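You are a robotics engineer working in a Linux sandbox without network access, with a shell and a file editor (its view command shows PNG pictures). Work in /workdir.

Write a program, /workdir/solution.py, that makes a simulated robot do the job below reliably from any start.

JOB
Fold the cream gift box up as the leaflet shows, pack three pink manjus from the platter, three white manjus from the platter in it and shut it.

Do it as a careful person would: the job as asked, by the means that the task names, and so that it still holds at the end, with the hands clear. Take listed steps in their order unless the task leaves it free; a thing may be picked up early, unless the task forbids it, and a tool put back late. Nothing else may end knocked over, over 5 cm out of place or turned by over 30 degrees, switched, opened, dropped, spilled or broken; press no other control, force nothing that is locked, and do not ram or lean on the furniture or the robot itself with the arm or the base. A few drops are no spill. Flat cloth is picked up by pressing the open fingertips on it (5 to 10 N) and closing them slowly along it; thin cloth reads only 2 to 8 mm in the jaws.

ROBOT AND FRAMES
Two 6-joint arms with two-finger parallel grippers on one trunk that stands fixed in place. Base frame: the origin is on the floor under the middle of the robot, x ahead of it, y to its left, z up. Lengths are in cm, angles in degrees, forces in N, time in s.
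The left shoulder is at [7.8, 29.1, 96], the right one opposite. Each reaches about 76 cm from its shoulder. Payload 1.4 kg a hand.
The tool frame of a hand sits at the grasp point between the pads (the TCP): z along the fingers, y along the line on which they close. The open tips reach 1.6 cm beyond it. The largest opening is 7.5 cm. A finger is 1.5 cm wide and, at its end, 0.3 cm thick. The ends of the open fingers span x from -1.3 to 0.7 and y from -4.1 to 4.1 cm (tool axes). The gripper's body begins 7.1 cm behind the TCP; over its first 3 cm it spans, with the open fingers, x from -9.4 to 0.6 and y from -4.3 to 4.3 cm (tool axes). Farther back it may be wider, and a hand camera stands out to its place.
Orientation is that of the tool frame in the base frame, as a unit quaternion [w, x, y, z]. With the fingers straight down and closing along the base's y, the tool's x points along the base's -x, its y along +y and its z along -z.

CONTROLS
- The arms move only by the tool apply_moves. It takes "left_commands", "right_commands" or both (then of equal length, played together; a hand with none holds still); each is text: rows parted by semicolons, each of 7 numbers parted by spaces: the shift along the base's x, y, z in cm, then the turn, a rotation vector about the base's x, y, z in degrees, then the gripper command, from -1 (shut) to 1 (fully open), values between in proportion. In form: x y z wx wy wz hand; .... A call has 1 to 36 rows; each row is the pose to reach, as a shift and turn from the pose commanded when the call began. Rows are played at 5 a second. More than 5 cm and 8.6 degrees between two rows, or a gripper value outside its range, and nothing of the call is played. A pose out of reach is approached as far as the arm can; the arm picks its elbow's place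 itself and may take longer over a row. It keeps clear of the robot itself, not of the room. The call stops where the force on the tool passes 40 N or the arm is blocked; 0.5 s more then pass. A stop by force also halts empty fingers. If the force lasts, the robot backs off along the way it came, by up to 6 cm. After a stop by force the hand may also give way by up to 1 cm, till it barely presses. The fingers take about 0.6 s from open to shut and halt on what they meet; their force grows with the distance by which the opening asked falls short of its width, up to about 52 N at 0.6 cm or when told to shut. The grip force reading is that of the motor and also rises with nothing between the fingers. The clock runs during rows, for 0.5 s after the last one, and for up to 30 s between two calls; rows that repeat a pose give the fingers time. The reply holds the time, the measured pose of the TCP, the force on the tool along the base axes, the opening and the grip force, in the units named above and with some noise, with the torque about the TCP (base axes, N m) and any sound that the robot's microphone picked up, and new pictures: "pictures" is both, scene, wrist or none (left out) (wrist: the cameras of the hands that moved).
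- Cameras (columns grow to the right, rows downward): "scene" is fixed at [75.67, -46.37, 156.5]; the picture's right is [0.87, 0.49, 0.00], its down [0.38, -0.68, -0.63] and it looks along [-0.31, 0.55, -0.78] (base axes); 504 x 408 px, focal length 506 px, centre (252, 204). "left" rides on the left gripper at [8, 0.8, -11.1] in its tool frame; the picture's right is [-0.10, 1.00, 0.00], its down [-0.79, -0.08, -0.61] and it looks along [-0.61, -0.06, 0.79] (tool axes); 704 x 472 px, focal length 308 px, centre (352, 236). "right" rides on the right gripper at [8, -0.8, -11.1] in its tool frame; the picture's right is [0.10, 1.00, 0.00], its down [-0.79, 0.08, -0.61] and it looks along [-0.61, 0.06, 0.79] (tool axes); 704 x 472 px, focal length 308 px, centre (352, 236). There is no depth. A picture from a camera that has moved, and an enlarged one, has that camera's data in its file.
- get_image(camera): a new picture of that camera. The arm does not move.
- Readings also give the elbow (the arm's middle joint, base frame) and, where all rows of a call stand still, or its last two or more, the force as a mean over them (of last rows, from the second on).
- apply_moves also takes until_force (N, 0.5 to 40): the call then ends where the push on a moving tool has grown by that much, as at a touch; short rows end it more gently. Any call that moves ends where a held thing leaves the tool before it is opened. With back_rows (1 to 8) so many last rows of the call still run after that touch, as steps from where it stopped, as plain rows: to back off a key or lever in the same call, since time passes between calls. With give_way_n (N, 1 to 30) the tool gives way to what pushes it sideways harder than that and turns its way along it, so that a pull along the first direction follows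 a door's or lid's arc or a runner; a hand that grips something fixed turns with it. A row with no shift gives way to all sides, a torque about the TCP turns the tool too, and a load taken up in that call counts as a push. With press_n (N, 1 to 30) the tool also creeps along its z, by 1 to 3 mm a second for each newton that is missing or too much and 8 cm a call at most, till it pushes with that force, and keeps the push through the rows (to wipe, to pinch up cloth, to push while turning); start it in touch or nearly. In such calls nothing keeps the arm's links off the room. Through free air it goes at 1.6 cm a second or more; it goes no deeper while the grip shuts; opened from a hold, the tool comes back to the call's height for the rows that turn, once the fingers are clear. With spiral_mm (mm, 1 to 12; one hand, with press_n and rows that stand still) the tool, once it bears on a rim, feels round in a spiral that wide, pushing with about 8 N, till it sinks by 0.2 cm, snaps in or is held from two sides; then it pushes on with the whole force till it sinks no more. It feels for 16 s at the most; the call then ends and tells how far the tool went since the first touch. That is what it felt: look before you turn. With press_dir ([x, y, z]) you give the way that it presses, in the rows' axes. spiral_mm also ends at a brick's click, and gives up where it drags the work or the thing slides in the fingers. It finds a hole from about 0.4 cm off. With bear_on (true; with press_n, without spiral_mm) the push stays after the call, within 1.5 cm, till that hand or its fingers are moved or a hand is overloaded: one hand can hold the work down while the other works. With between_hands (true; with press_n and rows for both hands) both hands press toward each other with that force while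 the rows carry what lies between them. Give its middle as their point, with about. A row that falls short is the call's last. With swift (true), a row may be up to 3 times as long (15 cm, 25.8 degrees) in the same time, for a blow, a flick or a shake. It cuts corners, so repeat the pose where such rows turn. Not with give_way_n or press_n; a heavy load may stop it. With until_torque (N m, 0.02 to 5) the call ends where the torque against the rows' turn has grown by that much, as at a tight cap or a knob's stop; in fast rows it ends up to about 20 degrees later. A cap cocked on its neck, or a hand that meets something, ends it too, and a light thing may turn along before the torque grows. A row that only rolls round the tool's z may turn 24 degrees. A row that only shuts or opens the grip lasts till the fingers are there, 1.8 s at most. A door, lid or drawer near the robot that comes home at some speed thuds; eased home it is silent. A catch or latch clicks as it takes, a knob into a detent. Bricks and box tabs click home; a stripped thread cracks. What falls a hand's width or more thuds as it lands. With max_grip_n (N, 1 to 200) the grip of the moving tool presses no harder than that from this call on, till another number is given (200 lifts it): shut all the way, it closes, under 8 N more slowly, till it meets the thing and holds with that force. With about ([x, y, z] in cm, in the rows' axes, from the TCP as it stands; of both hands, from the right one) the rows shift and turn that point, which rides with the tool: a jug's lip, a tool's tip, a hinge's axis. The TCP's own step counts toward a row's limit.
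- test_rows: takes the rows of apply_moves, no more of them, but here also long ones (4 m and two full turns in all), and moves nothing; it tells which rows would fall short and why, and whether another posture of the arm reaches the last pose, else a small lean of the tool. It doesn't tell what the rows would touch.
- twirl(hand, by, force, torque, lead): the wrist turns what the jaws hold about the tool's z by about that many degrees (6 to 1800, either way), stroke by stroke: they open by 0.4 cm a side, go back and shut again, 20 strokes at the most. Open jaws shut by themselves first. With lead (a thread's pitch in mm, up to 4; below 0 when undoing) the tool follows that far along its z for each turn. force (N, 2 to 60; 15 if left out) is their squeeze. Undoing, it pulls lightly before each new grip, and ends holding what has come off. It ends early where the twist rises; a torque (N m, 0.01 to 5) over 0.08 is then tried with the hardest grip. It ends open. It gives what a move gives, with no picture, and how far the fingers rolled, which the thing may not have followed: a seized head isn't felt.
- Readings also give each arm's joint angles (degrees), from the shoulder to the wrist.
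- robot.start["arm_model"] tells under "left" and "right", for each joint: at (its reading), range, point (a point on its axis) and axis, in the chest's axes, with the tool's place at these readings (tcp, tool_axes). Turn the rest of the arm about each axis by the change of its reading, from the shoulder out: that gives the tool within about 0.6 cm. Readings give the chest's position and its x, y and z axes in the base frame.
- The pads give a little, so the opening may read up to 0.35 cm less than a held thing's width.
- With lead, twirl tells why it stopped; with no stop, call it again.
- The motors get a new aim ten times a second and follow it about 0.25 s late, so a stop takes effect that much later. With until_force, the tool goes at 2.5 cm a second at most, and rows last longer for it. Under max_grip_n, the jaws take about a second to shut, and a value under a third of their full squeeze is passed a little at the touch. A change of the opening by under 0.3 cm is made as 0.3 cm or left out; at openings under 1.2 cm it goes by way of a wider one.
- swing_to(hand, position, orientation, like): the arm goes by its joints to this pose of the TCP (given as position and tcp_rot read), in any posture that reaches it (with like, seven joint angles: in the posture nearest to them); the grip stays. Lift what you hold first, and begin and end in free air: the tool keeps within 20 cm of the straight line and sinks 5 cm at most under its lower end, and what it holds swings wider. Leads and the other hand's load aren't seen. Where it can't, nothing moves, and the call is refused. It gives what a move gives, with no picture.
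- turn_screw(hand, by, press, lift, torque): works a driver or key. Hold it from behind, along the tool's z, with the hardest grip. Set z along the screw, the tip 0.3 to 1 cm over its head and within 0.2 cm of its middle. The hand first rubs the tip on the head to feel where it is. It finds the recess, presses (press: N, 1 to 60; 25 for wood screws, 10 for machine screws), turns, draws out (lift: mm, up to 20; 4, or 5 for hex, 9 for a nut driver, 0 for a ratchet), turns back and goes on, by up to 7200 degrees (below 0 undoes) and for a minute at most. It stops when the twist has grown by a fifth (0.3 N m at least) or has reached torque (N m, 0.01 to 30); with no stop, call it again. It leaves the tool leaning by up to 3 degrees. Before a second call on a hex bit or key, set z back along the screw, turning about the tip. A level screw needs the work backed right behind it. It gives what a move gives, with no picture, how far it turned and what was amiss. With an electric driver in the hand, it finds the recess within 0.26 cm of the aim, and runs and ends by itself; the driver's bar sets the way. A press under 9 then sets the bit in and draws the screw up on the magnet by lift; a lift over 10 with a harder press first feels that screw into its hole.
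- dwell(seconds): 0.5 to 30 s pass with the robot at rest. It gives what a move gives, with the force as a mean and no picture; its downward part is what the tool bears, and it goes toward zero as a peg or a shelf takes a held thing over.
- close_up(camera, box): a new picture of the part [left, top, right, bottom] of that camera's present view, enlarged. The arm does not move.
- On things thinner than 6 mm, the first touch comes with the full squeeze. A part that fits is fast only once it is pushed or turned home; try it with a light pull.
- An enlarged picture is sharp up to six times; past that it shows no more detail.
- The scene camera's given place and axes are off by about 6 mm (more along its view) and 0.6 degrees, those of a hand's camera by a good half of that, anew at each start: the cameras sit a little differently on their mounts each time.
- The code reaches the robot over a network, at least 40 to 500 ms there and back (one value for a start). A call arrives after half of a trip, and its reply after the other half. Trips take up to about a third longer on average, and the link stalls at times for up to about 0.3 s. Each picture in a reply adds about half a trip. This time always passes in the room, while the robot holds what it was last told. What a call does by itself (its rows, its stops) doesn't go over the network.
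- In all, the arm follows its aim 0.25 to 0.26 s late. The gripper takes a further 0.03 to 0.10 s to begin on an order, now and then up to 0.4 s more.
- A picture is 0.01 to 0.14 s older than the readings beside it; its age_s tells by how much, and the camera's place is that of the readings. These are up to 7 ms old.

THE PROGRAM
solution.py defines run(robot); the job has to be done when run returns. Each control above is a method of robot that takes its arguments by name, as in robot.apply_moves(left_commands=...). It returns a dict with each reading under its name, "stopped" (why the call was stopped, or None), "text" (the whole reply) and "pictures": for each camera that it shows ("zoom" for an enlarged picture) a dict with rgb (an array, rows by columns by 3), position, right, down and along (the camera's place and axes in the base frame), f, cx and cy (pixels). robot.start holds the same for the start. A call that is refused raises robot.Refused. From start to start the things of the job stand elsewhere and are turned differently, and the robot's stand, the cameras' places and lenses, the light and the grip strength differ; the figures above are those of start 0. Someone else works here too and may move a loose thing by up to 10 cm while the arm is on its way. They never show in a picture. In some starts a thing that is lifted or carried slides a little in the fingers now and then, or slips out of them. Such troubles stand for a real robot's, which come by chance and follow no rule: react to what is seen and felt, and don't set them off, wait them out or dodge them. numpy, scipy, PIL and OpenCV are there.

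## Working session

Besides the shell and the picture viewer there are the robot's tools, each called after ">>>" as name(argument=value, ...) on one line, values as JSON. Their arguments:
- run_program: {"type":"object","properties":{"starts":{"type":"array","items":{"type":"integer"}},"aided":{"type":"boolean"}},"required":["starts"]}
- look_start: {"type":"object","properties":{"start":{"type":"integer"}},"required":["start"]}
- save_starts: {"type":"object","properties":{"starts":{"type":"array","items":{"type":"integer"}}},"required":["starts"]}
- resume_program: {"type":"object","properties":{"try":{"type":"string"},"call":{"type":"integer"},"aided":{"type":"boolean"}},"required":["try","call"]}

Start 0 reads:
clock: 0.0
left_position: [29.71, 15.2, 102.55]
left_tcp_rot: [0.003, 0.002, 1.0, -0.006]
left_contact_force: [-0.4, -0.3, 0.0]
left_wrist_torque: [-0.02, -0.01, -0.04]
left_finger_gap: 7.5
left_finger_force: 0.0
left_joint angles: [27.6, 10.3, 0.0, 82.9, 86.1, 89.6, 27.4]
left_elbow: [11.92, 26.9, 122.01]
right_position: [29.93, -14.55, 99.1]
right_tcp_rot: [-0.001, -0.002, 1.0, 0.003]
right_contact_force: [-0.4, -0.3, 0.3]
right_wrist_torque: [0.03, 0.03, 0.0]
right_finger_gap: 7.5
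right_finger_force: 0.0
right_joint angles: [28.4, 11.1, 0.0, 89.9, 79.0, 89.7, 28.3]
right_elbow: [12.2, -26.6, 121.9]
chest position: [-0.0, 0.0, 96.01]
chest axes: [[1.0, 0.0002, 0.0], [-0.0002, 1.0, 0.0], [0.0, 0.0, 1.0]]
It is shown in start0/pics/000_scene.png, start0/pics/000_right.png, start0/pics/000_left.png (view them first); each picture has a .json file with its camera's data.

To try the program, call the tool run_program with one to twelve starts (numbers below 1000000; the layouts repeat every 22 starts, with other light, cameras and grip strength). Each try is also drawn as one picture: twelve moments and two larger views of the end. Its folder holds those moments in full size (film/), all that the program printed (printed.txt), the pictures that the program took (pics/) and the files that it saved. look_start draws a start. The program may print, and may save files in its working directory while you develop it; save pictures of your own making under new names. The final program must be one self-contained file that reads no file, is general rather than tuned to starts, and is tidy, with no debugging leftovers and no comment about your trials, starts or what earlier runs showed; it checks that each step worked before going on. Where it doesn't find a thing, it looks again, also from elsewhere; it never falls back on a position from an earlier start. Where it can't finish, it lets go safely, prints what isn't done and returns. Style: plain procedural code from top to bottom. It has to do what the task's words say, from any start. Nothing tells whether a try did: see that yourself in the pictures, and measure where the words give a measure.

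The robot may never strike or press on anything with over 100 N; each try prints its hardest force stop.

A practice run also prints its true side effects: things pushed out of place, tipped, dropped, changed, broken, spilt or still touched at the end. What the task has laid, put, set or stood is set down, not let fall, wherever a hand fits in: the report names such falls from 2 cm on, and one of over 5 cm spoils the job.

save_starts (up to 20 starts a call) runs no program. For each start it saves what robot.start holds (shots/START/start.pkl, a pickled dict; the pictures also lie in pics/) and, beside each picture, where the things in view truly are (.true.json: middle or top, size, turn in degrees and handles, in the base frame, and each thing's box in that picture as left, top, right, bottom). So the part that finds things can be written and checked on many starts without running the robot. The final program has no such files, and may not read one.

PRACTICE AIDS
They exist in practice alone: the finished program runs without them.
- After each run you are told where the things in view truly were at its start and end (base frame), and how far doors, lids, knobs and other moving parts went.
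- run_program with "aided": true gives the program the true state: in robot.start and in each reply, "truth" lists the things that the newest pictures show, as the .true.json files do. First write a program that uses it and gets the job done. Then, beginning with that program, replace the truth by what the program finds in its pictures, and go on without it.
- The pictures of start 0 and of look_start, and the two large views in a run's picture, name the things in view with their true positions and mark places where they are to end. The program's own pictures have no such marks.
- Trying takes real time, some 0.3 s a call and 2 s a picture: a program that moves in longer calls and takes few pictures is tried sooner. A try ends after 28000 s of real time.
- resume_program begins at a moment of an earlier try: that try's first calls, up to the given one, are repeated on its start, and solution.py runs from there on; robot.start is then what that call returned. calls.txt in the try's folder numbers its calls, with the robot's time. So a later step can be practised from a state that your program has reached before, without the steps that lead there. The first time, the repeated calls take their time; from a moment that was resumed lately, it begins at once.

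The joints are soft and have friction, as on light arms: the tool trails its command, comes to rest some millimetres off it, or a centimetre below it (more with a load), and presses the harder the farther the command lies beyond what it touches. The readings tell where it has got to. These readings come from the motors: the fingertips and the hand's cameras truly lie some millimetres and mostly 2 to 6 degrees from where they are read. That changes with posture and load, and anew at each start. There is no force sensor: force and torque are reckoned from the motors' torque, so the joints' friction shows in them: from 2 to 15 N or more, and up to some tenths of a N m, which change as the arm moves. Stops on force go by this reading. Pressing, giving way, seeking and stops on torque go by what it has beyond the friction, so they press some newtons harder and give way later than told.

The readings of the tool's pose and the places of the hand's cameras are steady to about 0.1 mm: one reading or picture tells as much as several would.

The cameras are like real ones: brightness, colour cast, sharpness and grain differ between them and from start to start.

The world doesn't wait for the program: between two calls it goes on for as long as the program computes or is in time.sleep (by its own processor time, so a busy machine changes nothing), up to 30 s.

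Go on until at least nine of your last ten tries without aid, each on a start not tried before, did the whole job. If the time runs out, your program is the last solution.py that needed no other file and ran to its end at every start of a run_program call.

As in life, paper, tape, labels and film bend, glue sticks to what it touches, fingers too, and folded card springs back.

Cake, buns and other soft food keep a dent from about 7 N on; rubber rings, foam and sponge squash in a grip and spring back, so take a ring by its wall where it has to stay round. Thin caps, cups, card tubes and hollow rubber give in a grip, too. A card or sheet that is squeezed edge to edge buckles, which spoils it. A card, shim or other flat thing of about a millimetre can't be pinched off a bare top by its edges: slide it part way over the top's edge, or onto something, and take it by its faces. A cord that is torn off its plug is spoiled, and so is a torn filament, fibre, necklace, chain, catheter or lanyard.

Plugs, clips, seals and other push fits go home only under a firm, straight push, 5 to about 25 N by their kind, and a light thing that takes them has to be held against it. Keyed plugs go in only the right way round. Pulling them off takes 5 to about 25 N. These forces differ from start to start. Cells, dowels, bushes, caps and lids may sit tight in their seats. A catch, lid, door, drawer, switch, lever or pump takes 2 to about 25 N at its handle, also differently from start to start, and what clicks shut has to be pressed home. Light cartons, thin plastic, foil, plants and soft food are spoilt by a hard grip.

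```bash
cd /workdir; ls -laR . | head -50; for f in start0/pics/*.json; do echo $f; cat $f; echo; done; nproc; free -g; python3 -V
```

```text
.:
total 16
drwxr-xr-x  4 agent agent 4096 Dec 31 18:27 .
drwxr-xr-x 22 root  root  4096 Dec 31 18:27 ..
drwxr-xr-x  2 agent agent 4096 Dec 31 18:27 pics
drwxr-xr-x  3 agent agent 4096 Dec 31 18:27 start0

./pics:
total 8
drwxr-xr-x 2 agent agent 4096 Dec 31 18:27 .
drwxr-xr-x 4 agent agent 4096 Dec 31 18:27 ..

./start0:
total 12
drwxr-xr-x 3 agent agent 4096 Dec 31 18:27 .
drwxr-xr-x 4 agent agent 4096 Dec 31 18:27 ..
drwxr-xr-x 2 agent agent 4096 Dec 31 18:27 pics

./start0/pics:
total 1436
drwxr-xr-x 2 agent agent   4096 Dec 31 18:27 .
drwxr-xr-x 3 agent agent   4096 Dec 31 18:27 ..
-rw-r--r-- 1 agent agent    198 Jan  1  1970 000_left.json
-rw-r--r-- 1 agent agent 537766 Jan  1  1970 000_left.png
-rw-r--r-- 1 agent agent    195 Jan  1  1970 000_right.json
-rw-r--r-- 1 agent agent 530938 Jan  1  1970 000_right.png
-rw-r--r-- 1 agent agent    195 Jan  1  1970 000_scene.json
-rw-r--r-- 1 agent agent 375911 Jan  1  1970 000_scene.png
start0/pics/000_left.json
{"position": [21.52, 16.17, 113.51], "right": [0.1024, 0.9947, -0.0099], "down": [0.7814, -0.0743, 0.6197], "along": [0.6157, -0.0712, -0.7848], "f": 308.4, "cx": 352.0, "cy": 236.0, "age_s": 0.037}
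start0/pics/000_right.json
{"position": [21.9, -15.54, 110.26], "right": [-0.0989, 0.9951, 0.0064], "down": [0.788, 0.0744, 0.6111], "along": [0.6077, 0.0655, -0.7915], "f": 308.4, "cx": 352.0, "cy": 236.0, "age_s": 0.039}
start0/pics/000_scene.json
{"position": [75.67, -46.37, 156.5], "right": [0.8705, 0.4921, 0.0], "down": [0.3835, -0.6783, -0.6268], "along": [-0.3084, 0.5456, -0.7792], "f": 506.5, "cx": 252.0, "cy": 204.0, "age_s": 0.022}
2
               total        used        free      shared  buff/cache   available
Mem:               3           0           3           0           0           3
Swap:              0           0           0
Python 3.13.15
```

View /workdir/start0/pics/000_scene.png

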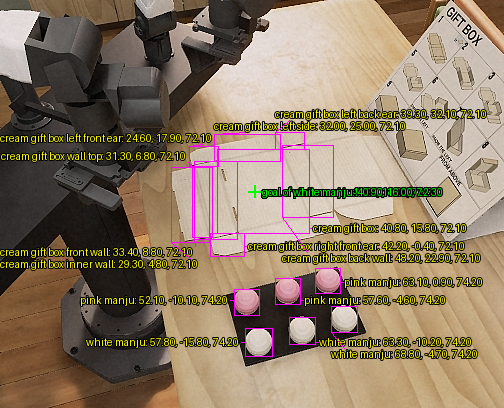

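View /workdir/start0/pics/000_right.png

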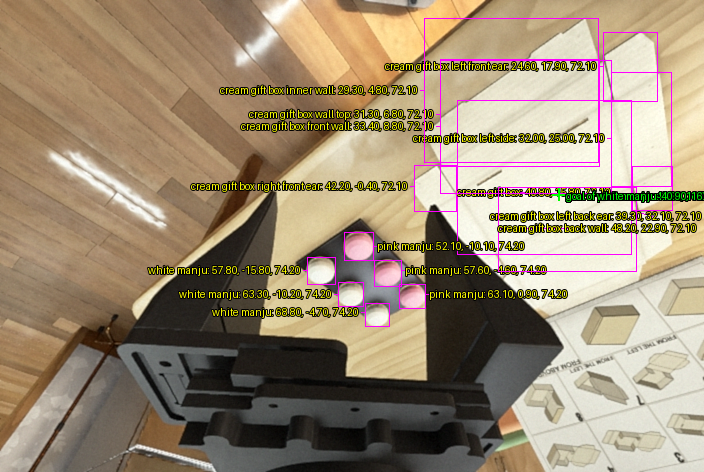

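View /workdir/start0/pics/000_left.png

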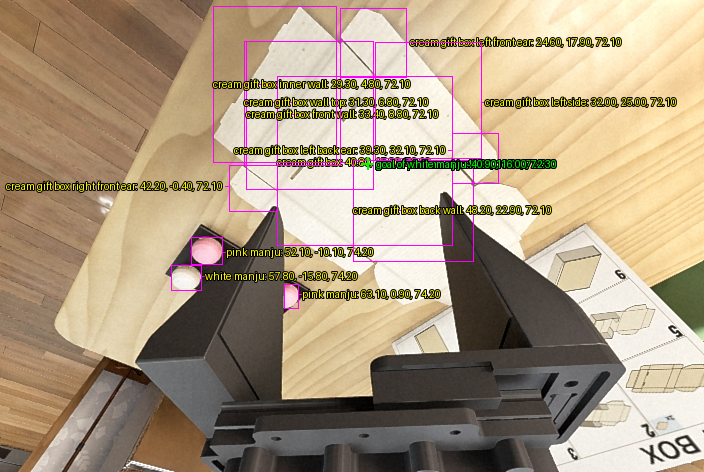

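>>> save_starts(starts=[0,1,2,3,4,5,6,7,8,9,10])

```text
shots/0: start.pkl, pics/000_scene.true.json, pics/000_right.true.json, pics/000_left.true.json
shots/1: start.pkl, pics/000_scene.true.json, pics/000_right.true.json, pics/000_left.true.json
shots/2: start.pkl, pics/000_scene.true.json, pics/000_right.true.json, pics/000_left.true.json
shots/3: start.pkl, pics/000_scene.true.json, pics/000_right.true.json, pics/000_left.true.json
shots/4: start.pkl, pics/000_scene.true.json, pics/000_right.true.json, pics/000_left.true.json
shots/5: start.pkl, pics/000_scene.true.json, pics/000_right.true.json, pics/000_left.true.json
shots/6: start.pkl, pics/000_scene.true.json, pics/000_right.true.json, pics/000_left.true.json
shots/7: start.pkl, pics/000_scene.true.json, pics/000_right.true.json, pics/000_left.true.json
shots/8: start.pkl, pics/000_scene.true.json, pics/000_right.true.json, pics/000_left.true.json
shots/9: start.pkl, pics/000_scene.true.json, pics/000_right.true.json, pics/000_left.true.json
shots/10: start.pkl, pics/000_scene.true.json, pics/000_right.true.json, pics/000_left.true.json
```

>>> save_starts(starts=[11,12,13,14,15,16,17,18,19,20,21])

```text
shots/11: start.pkl, pics/000_scene.true.json, pics/000_right.true.json, pics/000_left.true.json
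shots/12: start.pkl, pics/000_scene.true.json, pics/000_right.true.json, pics/000_left.true.json
shots/13: start.pkl, pics/000_scene.true.json, pics/000_right.true.json, pics/000_left.true.json
shots/14: start.pkl, pics/000_scene.true.json, pics/000_right.true.json, pics/000_left.true.json
shots/15: start.pkl, pics/000_scene.true.json, pics/000_right.true.json, pics/000_left.true.json
shots/16: start.pkl, pics/000_scene.true.json, pics/000_right.true.json, pics/000_left.true.json
shots/17: start.pkl, pics/000_scene.true.json, pics/000_right.true.json, pics/000_left.true.json
shots/18: start.pkl, pics/000_scene.true.json, pics/000_right.true.json, pics/000_left.true.json
shots/19: start.pkl, pics/000_scene.true.json, pics/000_right.true.json, pics/000_left.true.json
shots/20: start.pkl, pics/000_scene.true.json, pics/000_right.true.json, pics/000_left.true.json
shots/21: start.pkl, pics/000_scene.true.json, pics/000_right.true.json, pics/000_left.true.json
```

```bash
cd /workdir; ls -R shots/0; python3 -c "
import json,pickle
for c in ['scene']:
    d=json.load(open(f'shots/0/pics/000_{c}.true.json'))
    print(type(d))
    for t in (d if isinstance(d,list) else d.items()): print(t)
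s=pickle.load(open('shots/0/start.pkl','rb'))
for k,v in s.items():
    if k=='pictures':
        for c,p in v.items(): print(c,{a:(b if a!='rgb' else b.shape) for a,b in p.items()})
    else: print(k,':',v)
"
```

```text
shots/0:
pics
start.pkl

shots/0/pics:
000_left.json
000_left.png
000_left.true.json
000_right.json
000_right.png
000_right.true.json
000_scene.json
000_scene.png
000_scene.true.json
<class 'dict'>
('time_s', 0.0)
('things', [{'name': 'cream gift box', 'centre': [40.8, 15.8, 72.1], 'size': [20.3, 15.3, 0.3], 'yaw': -46.0, 'tilt': 0, 'foot_top_z': [72.0, 72.3], 'box': [217, 149, 309, 233]}, {'name': 'pink manju', 'centre': [63.1, 0.9, 74.2], 'size': [4.6, 4.6, 2.8], 'yaw': -45.0, 'tilt': 0, 'foot_top_z': [72.8, 75.6], 'box': [315, 268, 340, 293]}, {'name': 'cream gift box inside', 'top': [40.9, 16.0, 72.3], 'size': [17.6, 11.6], 'yaw': -46.0}, {'name': 'pink manju', 'centre': [57.6, -4.6, 74.2], 'size': [4.6, 4.6, 2.8], 'yaw': -45.0, 'tilt': 0, 'foot_top_z': [72.8, 75.6], 'box': [275, 278, 300, 304]}, {'name': 'pink manju', 'centre': [52.1, -10.1, 74.2], 'size': [4.6, 4.6, 2.8], 'yaw': -45.0, 'tilt': 0, 'foot_top_z': [72.8, 75.6], 'box': [234, 289, 259, 315]}, {'name': 'white manju', 'centre': [57.8, -15.8, 74.2], 'size': [4.6, 4.6, 2.8], 'yaw': -45.0, 'tilt': 0, 'foot_top_z': [72.8, 75.6], 'box': [245, 328, 272, 356]}, {'name': 'white manju', 'centre': [63.3, -10.2, 74.2], 'size': [4.6, 4.6, 2.8], 'yaw': -45.0, 'tilt': 0, 'foot_top_z': [72.8, 75.6], 'box': [289, 317, 315, 344]}, {'name': 'white manju', 'centre': [68.8, -4.7, 74.2], 'size': [4.6, 4.6, 2.8], 'yaw': -45.0, 'tilt': 0, 'foot_top_z': [72.8, 75.6], 'box': [331, 306, 357, 332]}, {'name': 'cream gift box left front ear', 'centre': [24.6, 17.9, 72.1], 'handles': [[23.6, 15.6, 72.1]], 'moves': 'turns',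 'axis': [-0.69, 0.72, 0.0], 'pivot': [26.6, 20.0, 72.1], 'now': -0.0, 'shut_open': [90.0, 0.0], 'box': [189, 146, 218, 166]}, {'name': 'cream gift box front wall', 'centre': [33.4, 8.8, 72.1], 'moves': 'turns', 'axis': [-0.69, 0.72, 0.0], 'pivot': [35.2, 10.5, 72.1], 'now': -0.0, 'shut_open': [90.0, 0.0], 'box': [194, 161, 237, 239]}, {'name': 'cream gift box wall top', 'centre': [31.3, 6.8, 72.1], 'moves': 'turns', 'axis': [-0.69, 0.72, 0.0], 'pivot': [31.6, 7.0, 72.1], 'now': -0.0, 'shut_open': [90.0, 0.0], 'box': [192, 167, 212, 237]}, {'name': 'cream gift box left side', 'centre': [32.0, 25.0, 72.1], 'moves': 'turns', 'axis': [0.72, 0.69, 0.0], 'pivot': [33.7, 23.2, 72.1], 'now': 0.0, 'shut_open': [90.0, 0.0], 'box': [214, 134, 280, 161]}, {'name': 'cream gift box inner wall', 'centre': [29.3, 4.8, 72.1], 'handles': [[28.0, 3.6, 72.1]], 'moves': 'turns', 'axis': [-0.69, 0.72, 0.0], 'pivot': [31.1, 6.5, 72.1], 'now': -0.0, 'shut_open': [90.0, 0.0], 'box': [171, 167, 209, 242]}, {'name': 'cream gift box right front ear', 'centre': [42.2, -0.4, 72.1], 'handles': [[40.2, -1.7, 72.1]], 'moves': 'turns', 'axis': [-0.69, 0.72, 0.0], 'pivot': [44.3, 1.6, 72.1], 'now': -0.0, 'shut_open': [90.0, 0.0], 'box': [210, 233, 244, 256]}, {'name': 'cream gift box left back ear', 'centre': [39.3, 32.1, 72.1], 'handles': [[41.6, 32.8, 72.1]], 'moves': 'turns', 'axis': [0.69, -0.72, 0.0], 'pivot': [37.2, 30.1, 72.1], 'now': 0.0, 'shut_open': [90.0, 0.0], 'box': [275, 132, 304, 149]}, {'name': 'cream gift box back wall', 'centre': [48.2, 22.9, 72.1], 'moves': 'turns', 'axis': [0.69, -0.72, 0.0], 'pivot': [46.3, 21.1, 72.1], 'now': -0.0, 'shut_open': [90.0, 0.0], 'box': [282, 145, 333, 217]}])
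stopped : None
text : clock: 0.0
left_position: [29.71, 15.2, 102.55]
left_tcp_rot: [0.003, 0.002, 1.0, -0.006]
left_contact_force: [-0.4, -0.3, 0.0]
left_wrist_torque: [-0.02, -0.01, -0.04]
left_finger_gap: 7.5
left_finger_force: 0.0
left_joint angles: [27.6, 10.3, 0.0, 82.9, 86.1, 89.6, 27.4]
left_elbow: [11.92, 26.9, 122.01]
right_position: [29.93, -14.55, 99.1]
right_tcp_rot: [-0.001, -0.002, 1.0, 0.003]
right_contact_force: [-0.4, -0.3, 0.3]
right_wrist_torque: [0.03, 0.03, 0.0]
right_finger_gap: 7.5
right_finger_force: 0.0
right_joint angles: [28.4, 11.1, 0.0, 89.9, 79.0, 89.7, 28.3]
right_elbow: [12.2, -26.6, 121.9]
chest position: [-0.0, 0.0, 96.01]
chest axes: [[1.0, 0.0002, 0.0], [-0.0002, 1.0, 0.0], [0.0, 0.0, 1.0]]
clock : 0.0
left_position : [29.71, 15.2, 102.55]
left_tcp_rot : [0.003, 0.002, 1.0, -0.006]
left_contact_force : [-0.4, -0.3, 0.0]
left_wrist_torque : [-0.02, -0.01, -0.04]
left_finger_gap : 7.5
left_finger_force : 0.0
left_joint angles : [27.6, 10.3, 0.0, 82.9, 86.1, 89.6, 27.4]
left_elbow : [11.92, 26.9, 122.01]
right_position : [29.93, -14.55, 99.1]
right_tcp_rot : [-0.001, -0.002, 1.0, 0.003]
right_contact_force : [-0.4, -0.3, 0.3]
right_wrist_torque : [0.03, 0.03, 0.0]
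right_finger_gap : 7.5
right_finger_force : 0.0
right_joint angles : [28.4, 11.1, 0.0, 89.9, 79.0, 89.7, 28.3]
right_elbow : [12.2, -26.6, 121.9]
chest position : [-0.0, 0.0, 96.01]
chest axes : [[1.0, 0.0002, 0.0], [-0.0002, 1.0, 0.0], [0.0, 0.0, 1.0]]
scene {'position': array([ 75.67, -46.37, 156.5 ]), 'right': array([0.8705, 0.4921, 0.    ]), 'down': array([ 0.3835, -0.6783, -0.6268]), 'along': array([-0.3084,  0.5456, -0.7792]), 'f': 506.5, 'cx': 252.0, 'cy': 204.0, 'age_s': 0.022, 'rgb': (408, 504, 3)}
right {'position': array([ 21.9 , -15.54, 110.26]), 'right': array([-0.0989,  0.9951,  0.0064]), 'down': array([0.788 , 0.0744, 0.6111]), 'along': array([ 0.6077,  0.0655, -0.7915]), 'f': 308.4, 'cx': 352.0, 'cy': 236.0, 'age_s': 0.039, 'rgb': (472, 704, 3)}
left {'position': array([ 21.52,  16.17, 113.51]), 'right': array([ 0.1024,  0.9947, -0.0099]), 'down': array([ 0.7814, -0.0743,  0.6197]), 'along': array([ 0.6157, -0.0712, -0.7848]), 'f': 308.4, 'cx': 352.0, 'cy': 236.0, 'age_s': 0.037, 'rgb': (472, 704, 3)}
arm_model : {'left': {'at': [27.62, 10.28, 0.0, 82.9, 86.12, 89.62, 27.38], 'range': [[-148.0, 173.0], [-88.0, 118.0], [0.0, 0.0], [2.0, 175.0], [-88.0, 88.0], [2.0, 178.0], [-118.0, 118.0]], 'point': [[6.0, 30.0, -4.09], [7.77, 29.07, 0.0], [7.77, 29.07, 0.0], [11.95, 26.89, 25.98], [33.92, 15.39, 30.61], [37.5, 13.52, 23.25], [34.02, 15.31, 19.68]], 'axis': [[0.0, 0.0, -1.0], [0.4636, 0.886, 0.0], [0.0, 0.0, 0.0], [0.4636, 0.886, 0.0], [0.4636, 0.886, 0.0], [0.886, -0.4636, 0.0121], [-0.0076, 0.0115, 0.9999]], 'slides': [False, False, False, False, False, False, False], 'tcp': [29.72, 15.18, 6.54], 'tool_axes': [[-1.0, 0.0042, -0.0077], [0.0043, 0.9999, -0.0114], [0.0076, -0.0115, -0.9999]]}, 'right': {'at': [28.44, 11.07, 0.0, 89.92, 78.99, 89.66, 28.3],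 'range': [[-148.0, 173.0], [-88.0, 118.0], [0.0, 0.0], [2.0, 175.0], [-88.0, 88.0], [2.0, 178.0], [-118.0, 118.0]], 'point': [[6.0, -30.0, -4.09], [7.76, -29.05, 0.0], [7.76, -29.05, 0.0], [12.21, -26.63, 25.91], [34.37, -14.63, 27.13], [37.84, -12.75, 19.73], [34.36, -14.61, 16.2]], 'axis': [[0.0, 0.0, 1.0], [-0.4763, 0.8793, 0.0], [0.0, 0.0, 0.0], [-0.4763, 0.8793, 0.0], [-0.4763, 0.8793, 0.0], [-0.8793, -0.4763, -0.0004], [-0.0025, 0.0055, -1.0]], 'slides': [False, False, False, False, False, False, False], 'tcp': [29.93, -14.55, 3.11], 'tool_axes': [[-1.0, -0.0026, 0.0025], [-0.0025, 1.0, 0.0055], [-0.0025, 0.0055, -1.0]]}}
```

```bash
cd /workdir; mkdir -p view; python3 -c "
from PIL import Image
import pickle
ims=[]
for i in range(22):
    s=pickle.load(open(f'shots/{i}/start.pkl','rb'))
    ims.append(Image.fromarray(s['pictures']['scene']['rgb']))
    print(i, ims[-1].size, s['pictures']['scene']['position'], s['pictures']['scene']['f'], s['pictures']['left']['rgb'].shape, s['pictures']['left']['f'])
for k in range(2):
    W=Image.new('RGB',(504*4,408*3))
    for j,im in enumerate(ims[k*12:k*12+12]): W.paste(im.resize((504,408)),((j%4)*504,(j//4)*408))
    W.save(f'view/scenes{k}.png')
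ims[0].resize((1512,1224),Image.LANCZOS).save('view/s0.png')
"
```

```text
0 (504, 408) [ 75.67 -46.37 156.5 ] 506.5 (472, 704, 3) 308.4
1 (504, 408) [ 78.85 -47.75 162.26] 536.4 (472, 704, 3) 308.4
2 (504, 408) [ 51.72 -71.73 139.42] 560.5 (472, 704, 3) 308.4
3 (504, 408) [ 82.26 -58.09 152.41] 560.5 (472, 704, 3) 308.4
4 (504, 408) [ 61.44 -57.84 144.95] 537.1 (472, 704, 3) 308.4
5 (504, 408) [ 78.86 -97.41 155.03] 560.5 (472, 704, 3) 308.4
6 (504, 408) [ 49.37 -70.34 147.38] 560.5 (472, 704, 3) 308.4
7 (504, 408) [ 92.81 -82.64 170.77] 560.5 (472, 704, 3) 308.4
8 (504, 408) [ 86.56 -97.07 154.22] 560.5 (472, 704, 3) 308.4
9 (504, 408) [ 73.62 -52.28 161.45] 560.5 (472, 704, 3) 308.4
10 (504, 408) [ 84.43 -69.89 137.32] 394.1 (472, 704, 3) 308.4
11 (504, 408) [  82.75 -101.61  154.96] 560.5 (472, 704, 3) 308.4
12 (504, 408) [ 64.14 -60.64 142.56] 560.5 (472, 704, 3) 308.4
13 (504, 408) [ 58.67 -62.58 138.72] 539.4 (472, 704, 3) 308.4
14 (504, 408) [ 65.91 -62.69 146.28] 560.5 (472, 704, 3) 308.4
15 (504, 408) [ 87.14 -49.09 148.73] 484.8 (472, 704, 3) 308.4
16 (504, 408) [ 95.74 -65.03 139.21] 360.5 (472, 704, 3) 308.4
17 (504, 408) [ 46.73 -81.73 136.59] 560.5 (472, 704, 3) 308.4
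18 (504, 408) [ 74.07 -52.67 135.71] 507.2 (472, 704, 3) 308.4
19 (504, 408) [ 66.77 -69.57 135.27] 560.5 (472, 704, 3) 308.4
20 (504, 408) [ 97.63 -83.29 160.13] 560.5 (472, 704, 3) 308.4
21 (504, 408) [ 60.38 -69.76 196.08] 560.5 (472, 704, 3) 308.4
```

View /workdir/view/s0.png

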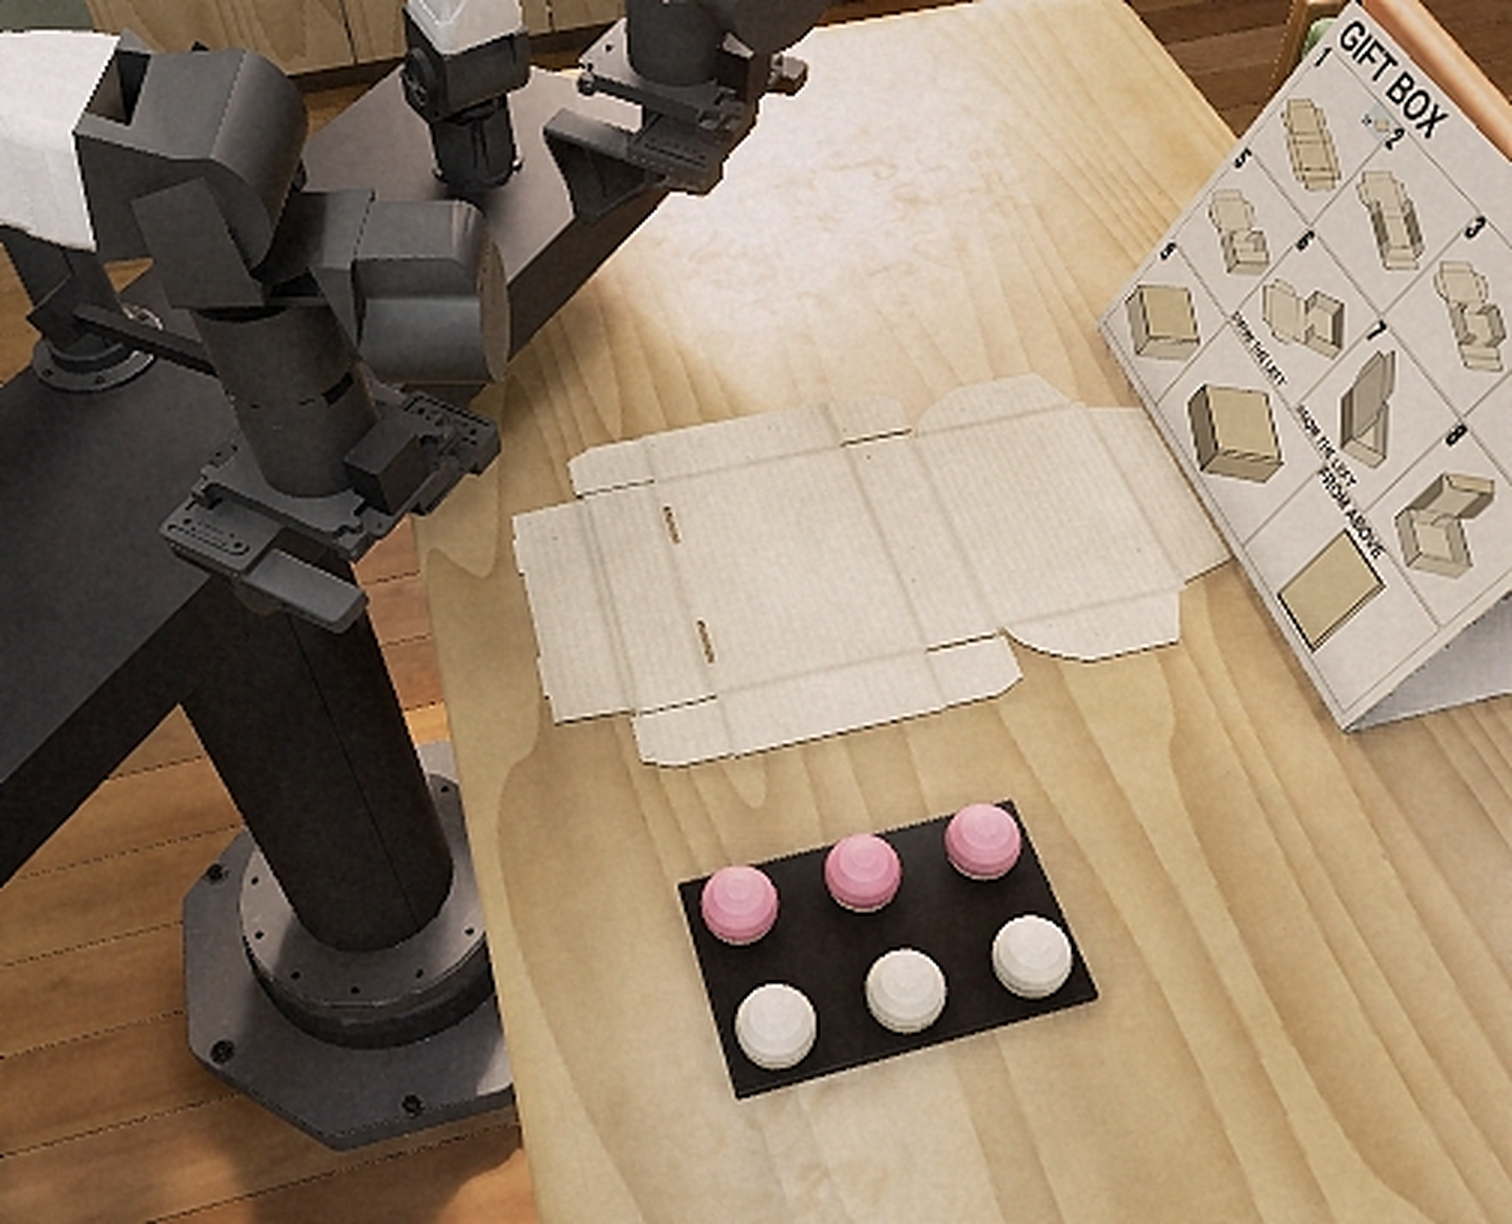

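View /workdir/view/scenes0.png

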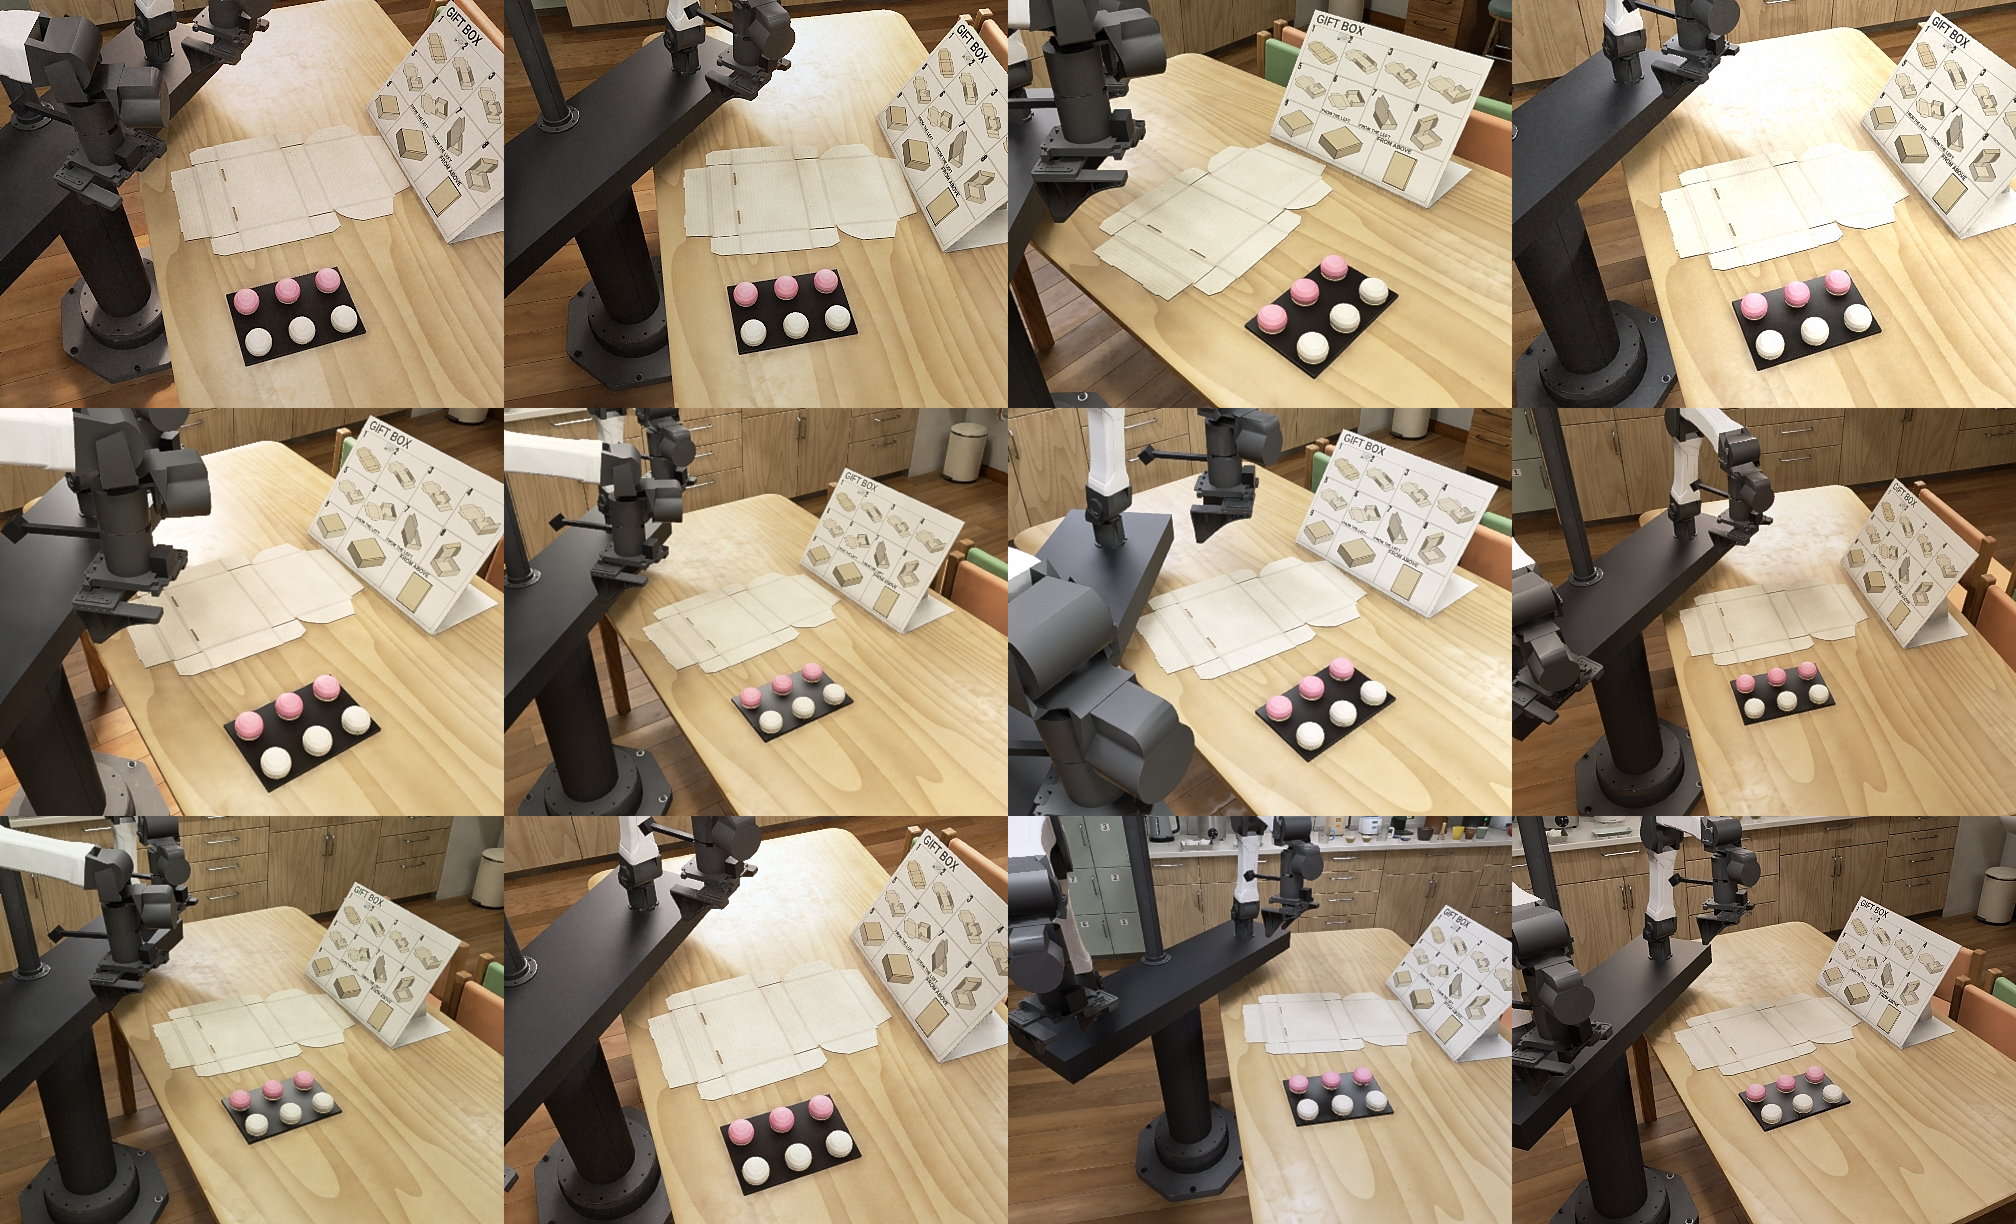

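View /workdir/view/scenes1.png

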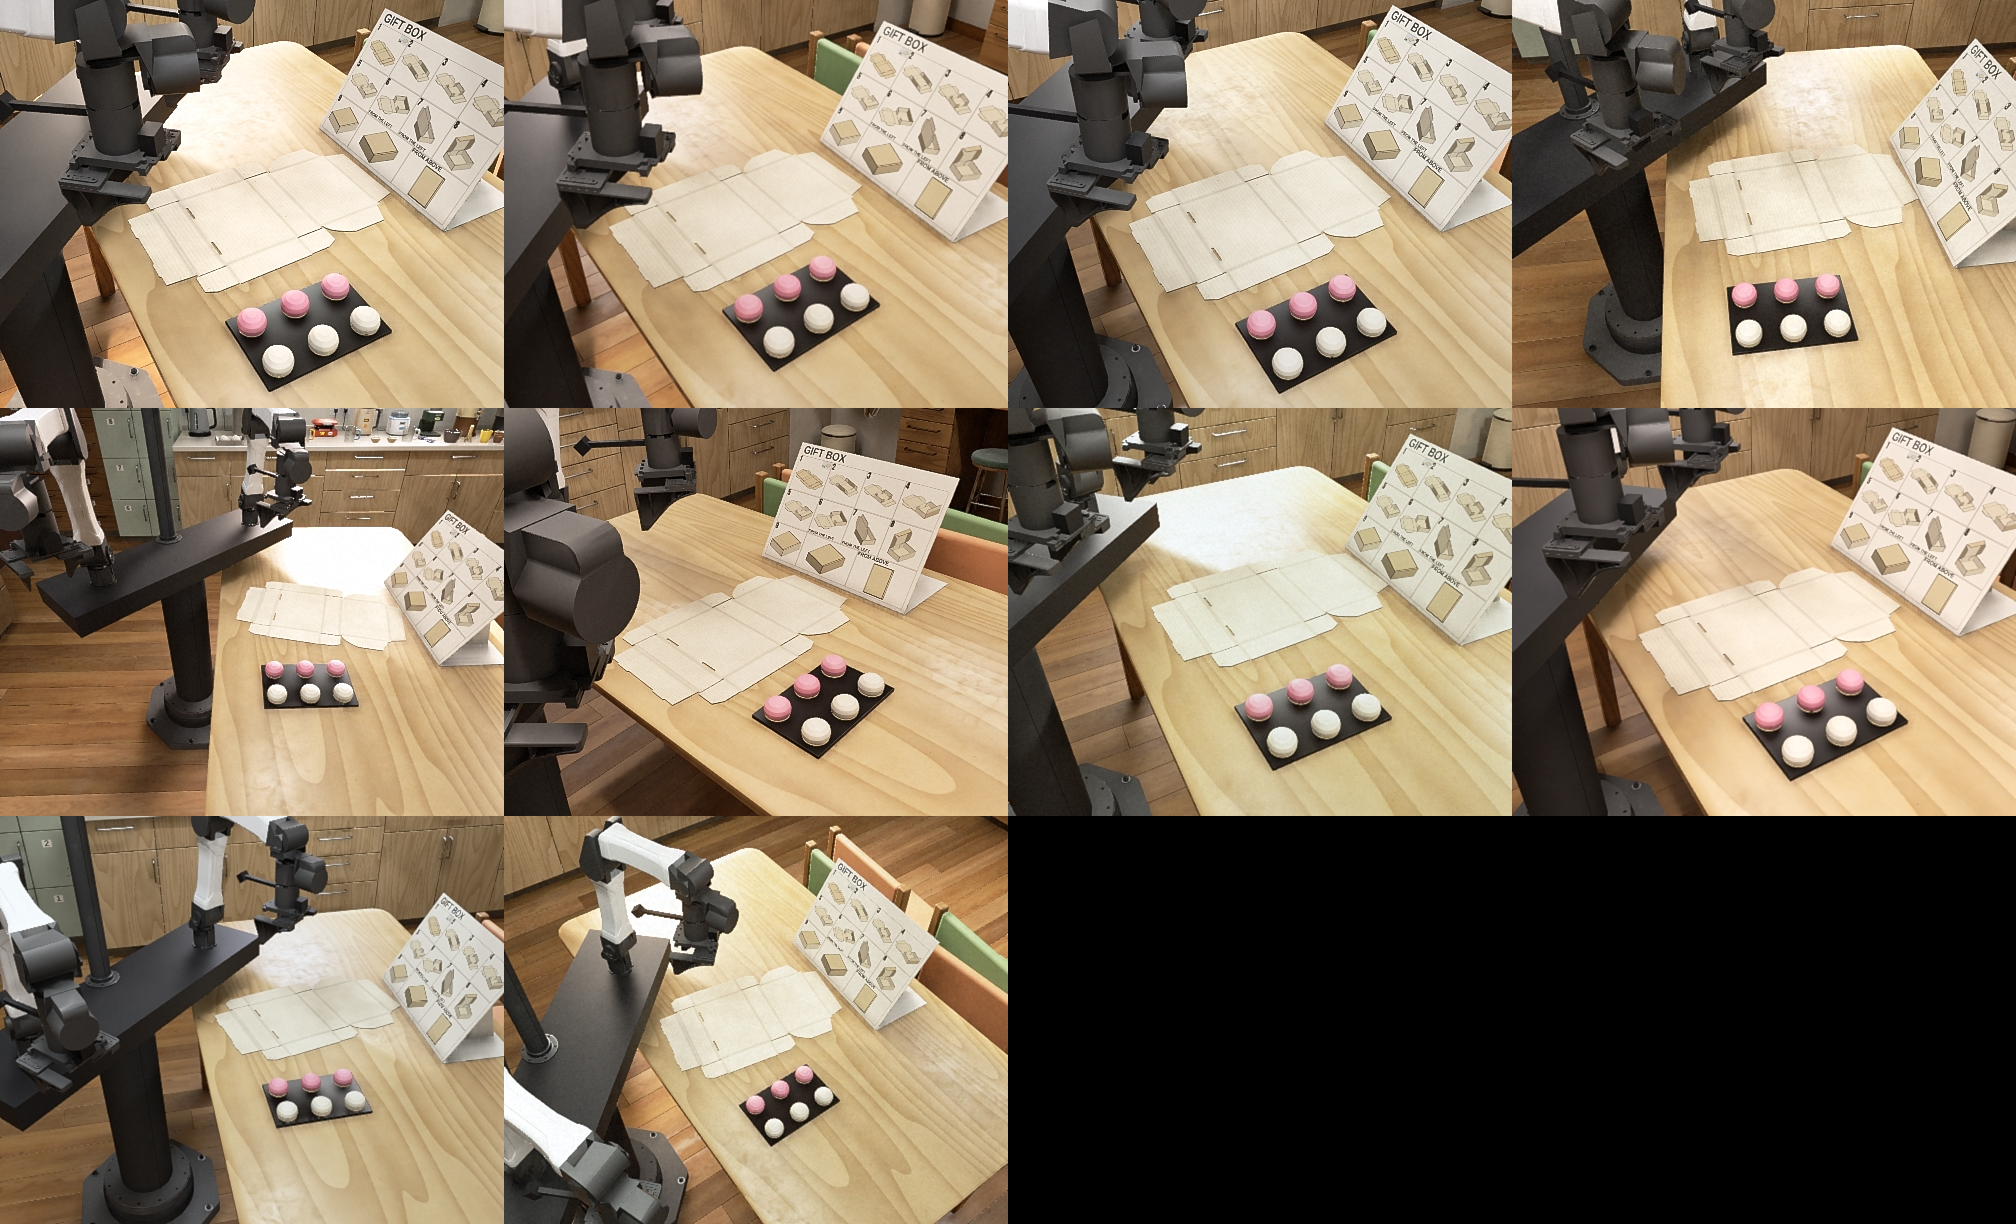

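```bash
cd /workdir; cat > tab.py <<'E'
import json,pickle,numpy as np
names={}
for i in range(22):
    th={}
    for c in ['scene','left','right']:
        for t in json.load(open(f'shots/{i}/pics/000_{c}.true.json'))['things']:
            if 'manju' in t['name']: th[t['name']+str(t['centre'])]=t
            else: th[t['name']]=t
    b=th['cream gift box']
    s=pickle.load(open(f'shots/{i}/start.pkl','rb'))
    a=np.radians(b['yaw']); R=np.array([[np.cos(a),np.sin(a)],[-np.sin(a),np.cos(a)]])
    m=np.array([t['centre'] for k,t in th.items() if 'manju' in k])
    loc=lambda p: np.round(R@(np.array(p[:2])-b['centre'][:2]),1)
    print(i,b['centre'],b['size'],b['yaw'],'manju mean',m.mean(0).round(1),loc(m.mean(0)),len(m),[t['yaw'] for k,t in th.items() if 'manju' in k][0],s['left_position'],s['right_position'])
    for k,t in th.items():
        if 'manju' not in k:
            names.setdefault(k,[]).append((loc(t.get('centre',t.get('top'))),loc(t['pivot']) if 'pivot' in t else None,[loc(h) for h in t.get('handles',[])],(R@np.array(t['axis'][:2])).round(1) if 'axis' in t else None,t.get('shut_open'),t.get('size'),t.get('now')))
for k,v in names.items():
    print(k,len(v),'c',np.mean([x[0] for x in v],0).round(2),'p',np.mean([x[1] for x in v],0).round(2) if v[0][1] is not None else None,v[0][2:])
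E
python3 tab.py
cat > solution.py <<'E'
from PIL import Image
def run(robot):
    r=robot.close_up(camera='scene',box=[260,0,490,215])
    r=robot.close_up(camera='scene',box=[290,10,400,100])
    r=robot.close_up(camera='scene',box=[380,30,490,120])
    r=robot.close_up(camera='scene',box=[270,60,380,150])
    r=robot.close_up(camera='scene',box=[360,90,470,180])
    r=robot.close_up(camera='scene',box=[70,130,340,310])
    print(r['text'])
    print(dir(robot))
E
```

```text
0 [40.8, 15.8, 72.1] [20.3, 15.3, 0.3] -46.0 manju mean [60.5 -7.4 74.2] [30.4 -2. ] 6 -45.0 [29.71, 15.2, 102.55] [29.93, -14.55, 99.1]
1 [37.8, 17.5, 72.1] [20.3, 15.3, 0.3] -50.0 manju mean [56.9 -3.9 74.2] [28.7  0.9] 6 -45.0 [29.55, 15.88, 99.13] [27.15, -44.91, 99.07]
2 [43.3, 12.2, 72.1] [20.3, 15.3, 0.3] -40.0 manju mean [ 64.  -11.   74.2] [30.7 -4.4] 6 -45.0 [26.23, 7.88, 99.17] [29.8, -14.82, 99.14]
3 [44.0, 18.0, 72.1] [20.3, 15.3, 0.3] -45.0 manju mean [64.  -3.9 74.2] [29.6 -1.3] 6 -45.0 [29.88, 14.89, 99.18] [27.09, -44.96, 98.89]
4 [34.5, 21.4, 72.1] [20.3, 15.3, 0.3] -49.0 manju mean [56.9 -3.9 74.2] [33.8  0.3] 6 -45.0 [25.28, 10.08, 102.98] [31.08, -12.08, 99.2]
5 [41.8, 12.5, 72.1] [20.3, 15.3, 0.3] -42.0 manju mean [ 64.  -10.9  74.2] [32.2 -2.6] 6 -45.0 [25.1, 11.12, 101.99] [29.45, -15.7, 99.23]
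6 [32.2, 23.3, 72.1] [20.3, 15.3, 0.3] -54.0 manju mean [53.4 -0.3 74.2] [31.6  3.2] 6 -45.0 [29.47, 15.39, 99.18] [28.58, -42.79, 99.06]
7 [33.8, 19.6, 72.1] [20.3, 15.3, 0.3] -45.0 manju mean [53.4 -0.3 74.2] [28.  -0.3] 6 -45.0 [30.06, 14.28, 99.2] [28.03, -43.3, 98.81]
8 [44.1, 11.7, 72.1] [20.3, 15.3, 0.3] -50.0 manju mean [ 64.  -10.9  74.2] [30.1  0.7] 6 -45.0 [26.07, 8.54, 99.13] [33.18, -20.99, 99.13]
9 [37.3, 16.7, 72.1] [20.3, 15.3, 0.3] -44.0 manju mean [56.9 -3.9 74.2] [28.4 -1.2] 6 -45.0 [28.61, 17.36, 101.78] [27.07, -44.92, 99.11]
10 [39.4, 16.1, 72.1] [20.3, 15.3, 0.3] -50.0 manju mean [60.5 -7.4 74.2] [31.5  1. ] 6 -45.0 [29.95, 13.87, 99.14] [26.45, -46.17, 98.94]
11 [37.5, 18.6, 72.1] [20.3, 15.3, 0.3] -45.0 manju mean [56.9 -3.9 74.2] [29.6 -2.2] 6 -45.0 [29.96, 14.35, 102.5] [27.39, -44.79, 101.63]
12 [38.2, 17.8, 72.1] [20.3, 15.3, 0.3] -44.0 manju mean [56.9 -3.9 74.2] [28.5 -2.6] 6 -45.0 [28.89, 16.7, 99.16] [30.59, -13.06, 99.13]
13 [38.2, 16.0, 72.1] [20.3, 15.3, 0.3] -45.0 manju mean [56.9 -3.9 74.2] [27.3 -0.8] 6 -45.0 [23.18, 14.34, 103.47] [30.27, -13.88, 99.17]
14 [40.8, 12.5, 72.1] [20.3, 15.3, 0.3] -45.0 manju mean [60.5 -7.4 74.2] [28.  -0.2] 6 -45.0 [25.88, 9.31, 103.0] [29.73, -14.97, 99.12]
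15 [40.0, 15.5, 72.1] [20.3, 15.3, 0.3] -39.0 manju mean [60.5 -7.4 74.2] [30.3 -4.9] 6 -45.0 [29.66, 14.99, 99.13] [30.39, -14.57, 99.46]
16 [43.3, 13.4, 72.1] [20.3, 15.3, 0.3] -60.0 manju mean [ 64.  -10.9  74.2] [31.4  5.7] 6 -45.0 [31.0, 12.24, 99.2] [25.16, -47.03, 102.78]
17 [41.7, 12.7, 72.1] [20.3, 15.3, 0.3] -48.0 manju mean [60.5 -7.4 74.2] [27.5  0.5] 6 -45.0 [30.21, 13.69, 99.18] [25.89, -46.37, 102.52]
18 [43.9, 28.3, 72.1] [20.3, 15.3, 0.3] -43.0 manju mean [64.   3.2 74.2] [31.8 -4.7] 6 -45.0 [28.43, 17.64, 101.68] [26.38, -7.26, 99.17]
19 [42.4, 12.1, 72.1] [20.3, 15.3, 0.3] -45.0 manju mean [60.5 -7.4 74.2] [26.6 -1. ] 6 -45.0 [29.92, 15.05, 99.14] [29.07, -16.2, 99.11]
20 [35.5, 28.2, 72.1] [20.3, 15.3, 0.3] -33.0 manju mean [56.9  3.2 74.2] [31.6 -9.3] 6 -45.0 [32.24, 22.97, 99.14] [29.15, -41.21, 98.87]
21 [37.3, 26.3, 72.1] [20.3, 15.3, 0.3] -56.0 manju mean [56.9  3.2 74.2] [30.1  3.4] 6 -45.0 [27.25, 19.22, 103.37] [29.19, -41.64, 98.83]
cream gift box 22 c [0. 0.] p None ([], None, None, [20.3, 15.3, 0.3], None)
cream gift box inside 22 c [-0.    0.16] p None ([], None, None, [17.6, 11.6], None)
cream gift box left front ear 22 c [-12.73 -10.23] p [-12.83  -7.31] ([array([-11.8, -12.5])], array([-1.,  0.]), [90.0, 0.0], None, -0.0)
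cream gift box front wall 22 c [ -0.02 -10.23] p [-0.03 -7.65] ([], array([-1.,  0.]), [90.0, 0.0], None, -0.0)
cream gift box wall top 22 c [ -0.04 -13.11] p [ -0.03 -12.75] ([], array([-1.,  0.]), [90.0, 0.0], None, -0.0)
cream gift box left side 22 c [-12.71   0.04] p [-1.017e+01  1.000e-02] ([], array([0., 1.]), [90.0, 0.0], None, 0.0)
cream gift box inner wall 22 c [ -0.05 -15.95] p [ -0.03 -13.44] ([array([ -0.1, -17.7])], array([-1.,  0.]), [90.0, 0.0], None, -0.0)
cream gift box right front ear 22 c [ 12.68 -10.25] p [12.75 -7.35] ([array([ 12.2, -12.6])], array([-1.,  0.]), [90.0, 0.0], None, -0.0)
cream gift box left back ear 12 c [-12.69  10.19] p [-12.78   7.34] ([array([-11.7,  12.4])], array([ 1., -0.]), [90.0, 0.0], None, 0.0)
cream gift box back wall 18 c [ 0.   10.25] p [0.01 7.64] ([], array([ 1., -0.]), [90.0, 0.0], None, -0.0)
cream gift box right side 13 c [1.271e+01 1.000e-02] p [1.013e+01 1.000e-02] ([], array([ 0., -1.]), [90.0, 0.0], None, 0.0)
platter 1 c [33.8  0.3] p None ([], None, None, [14.0, 22.0, 0.8], None)
```

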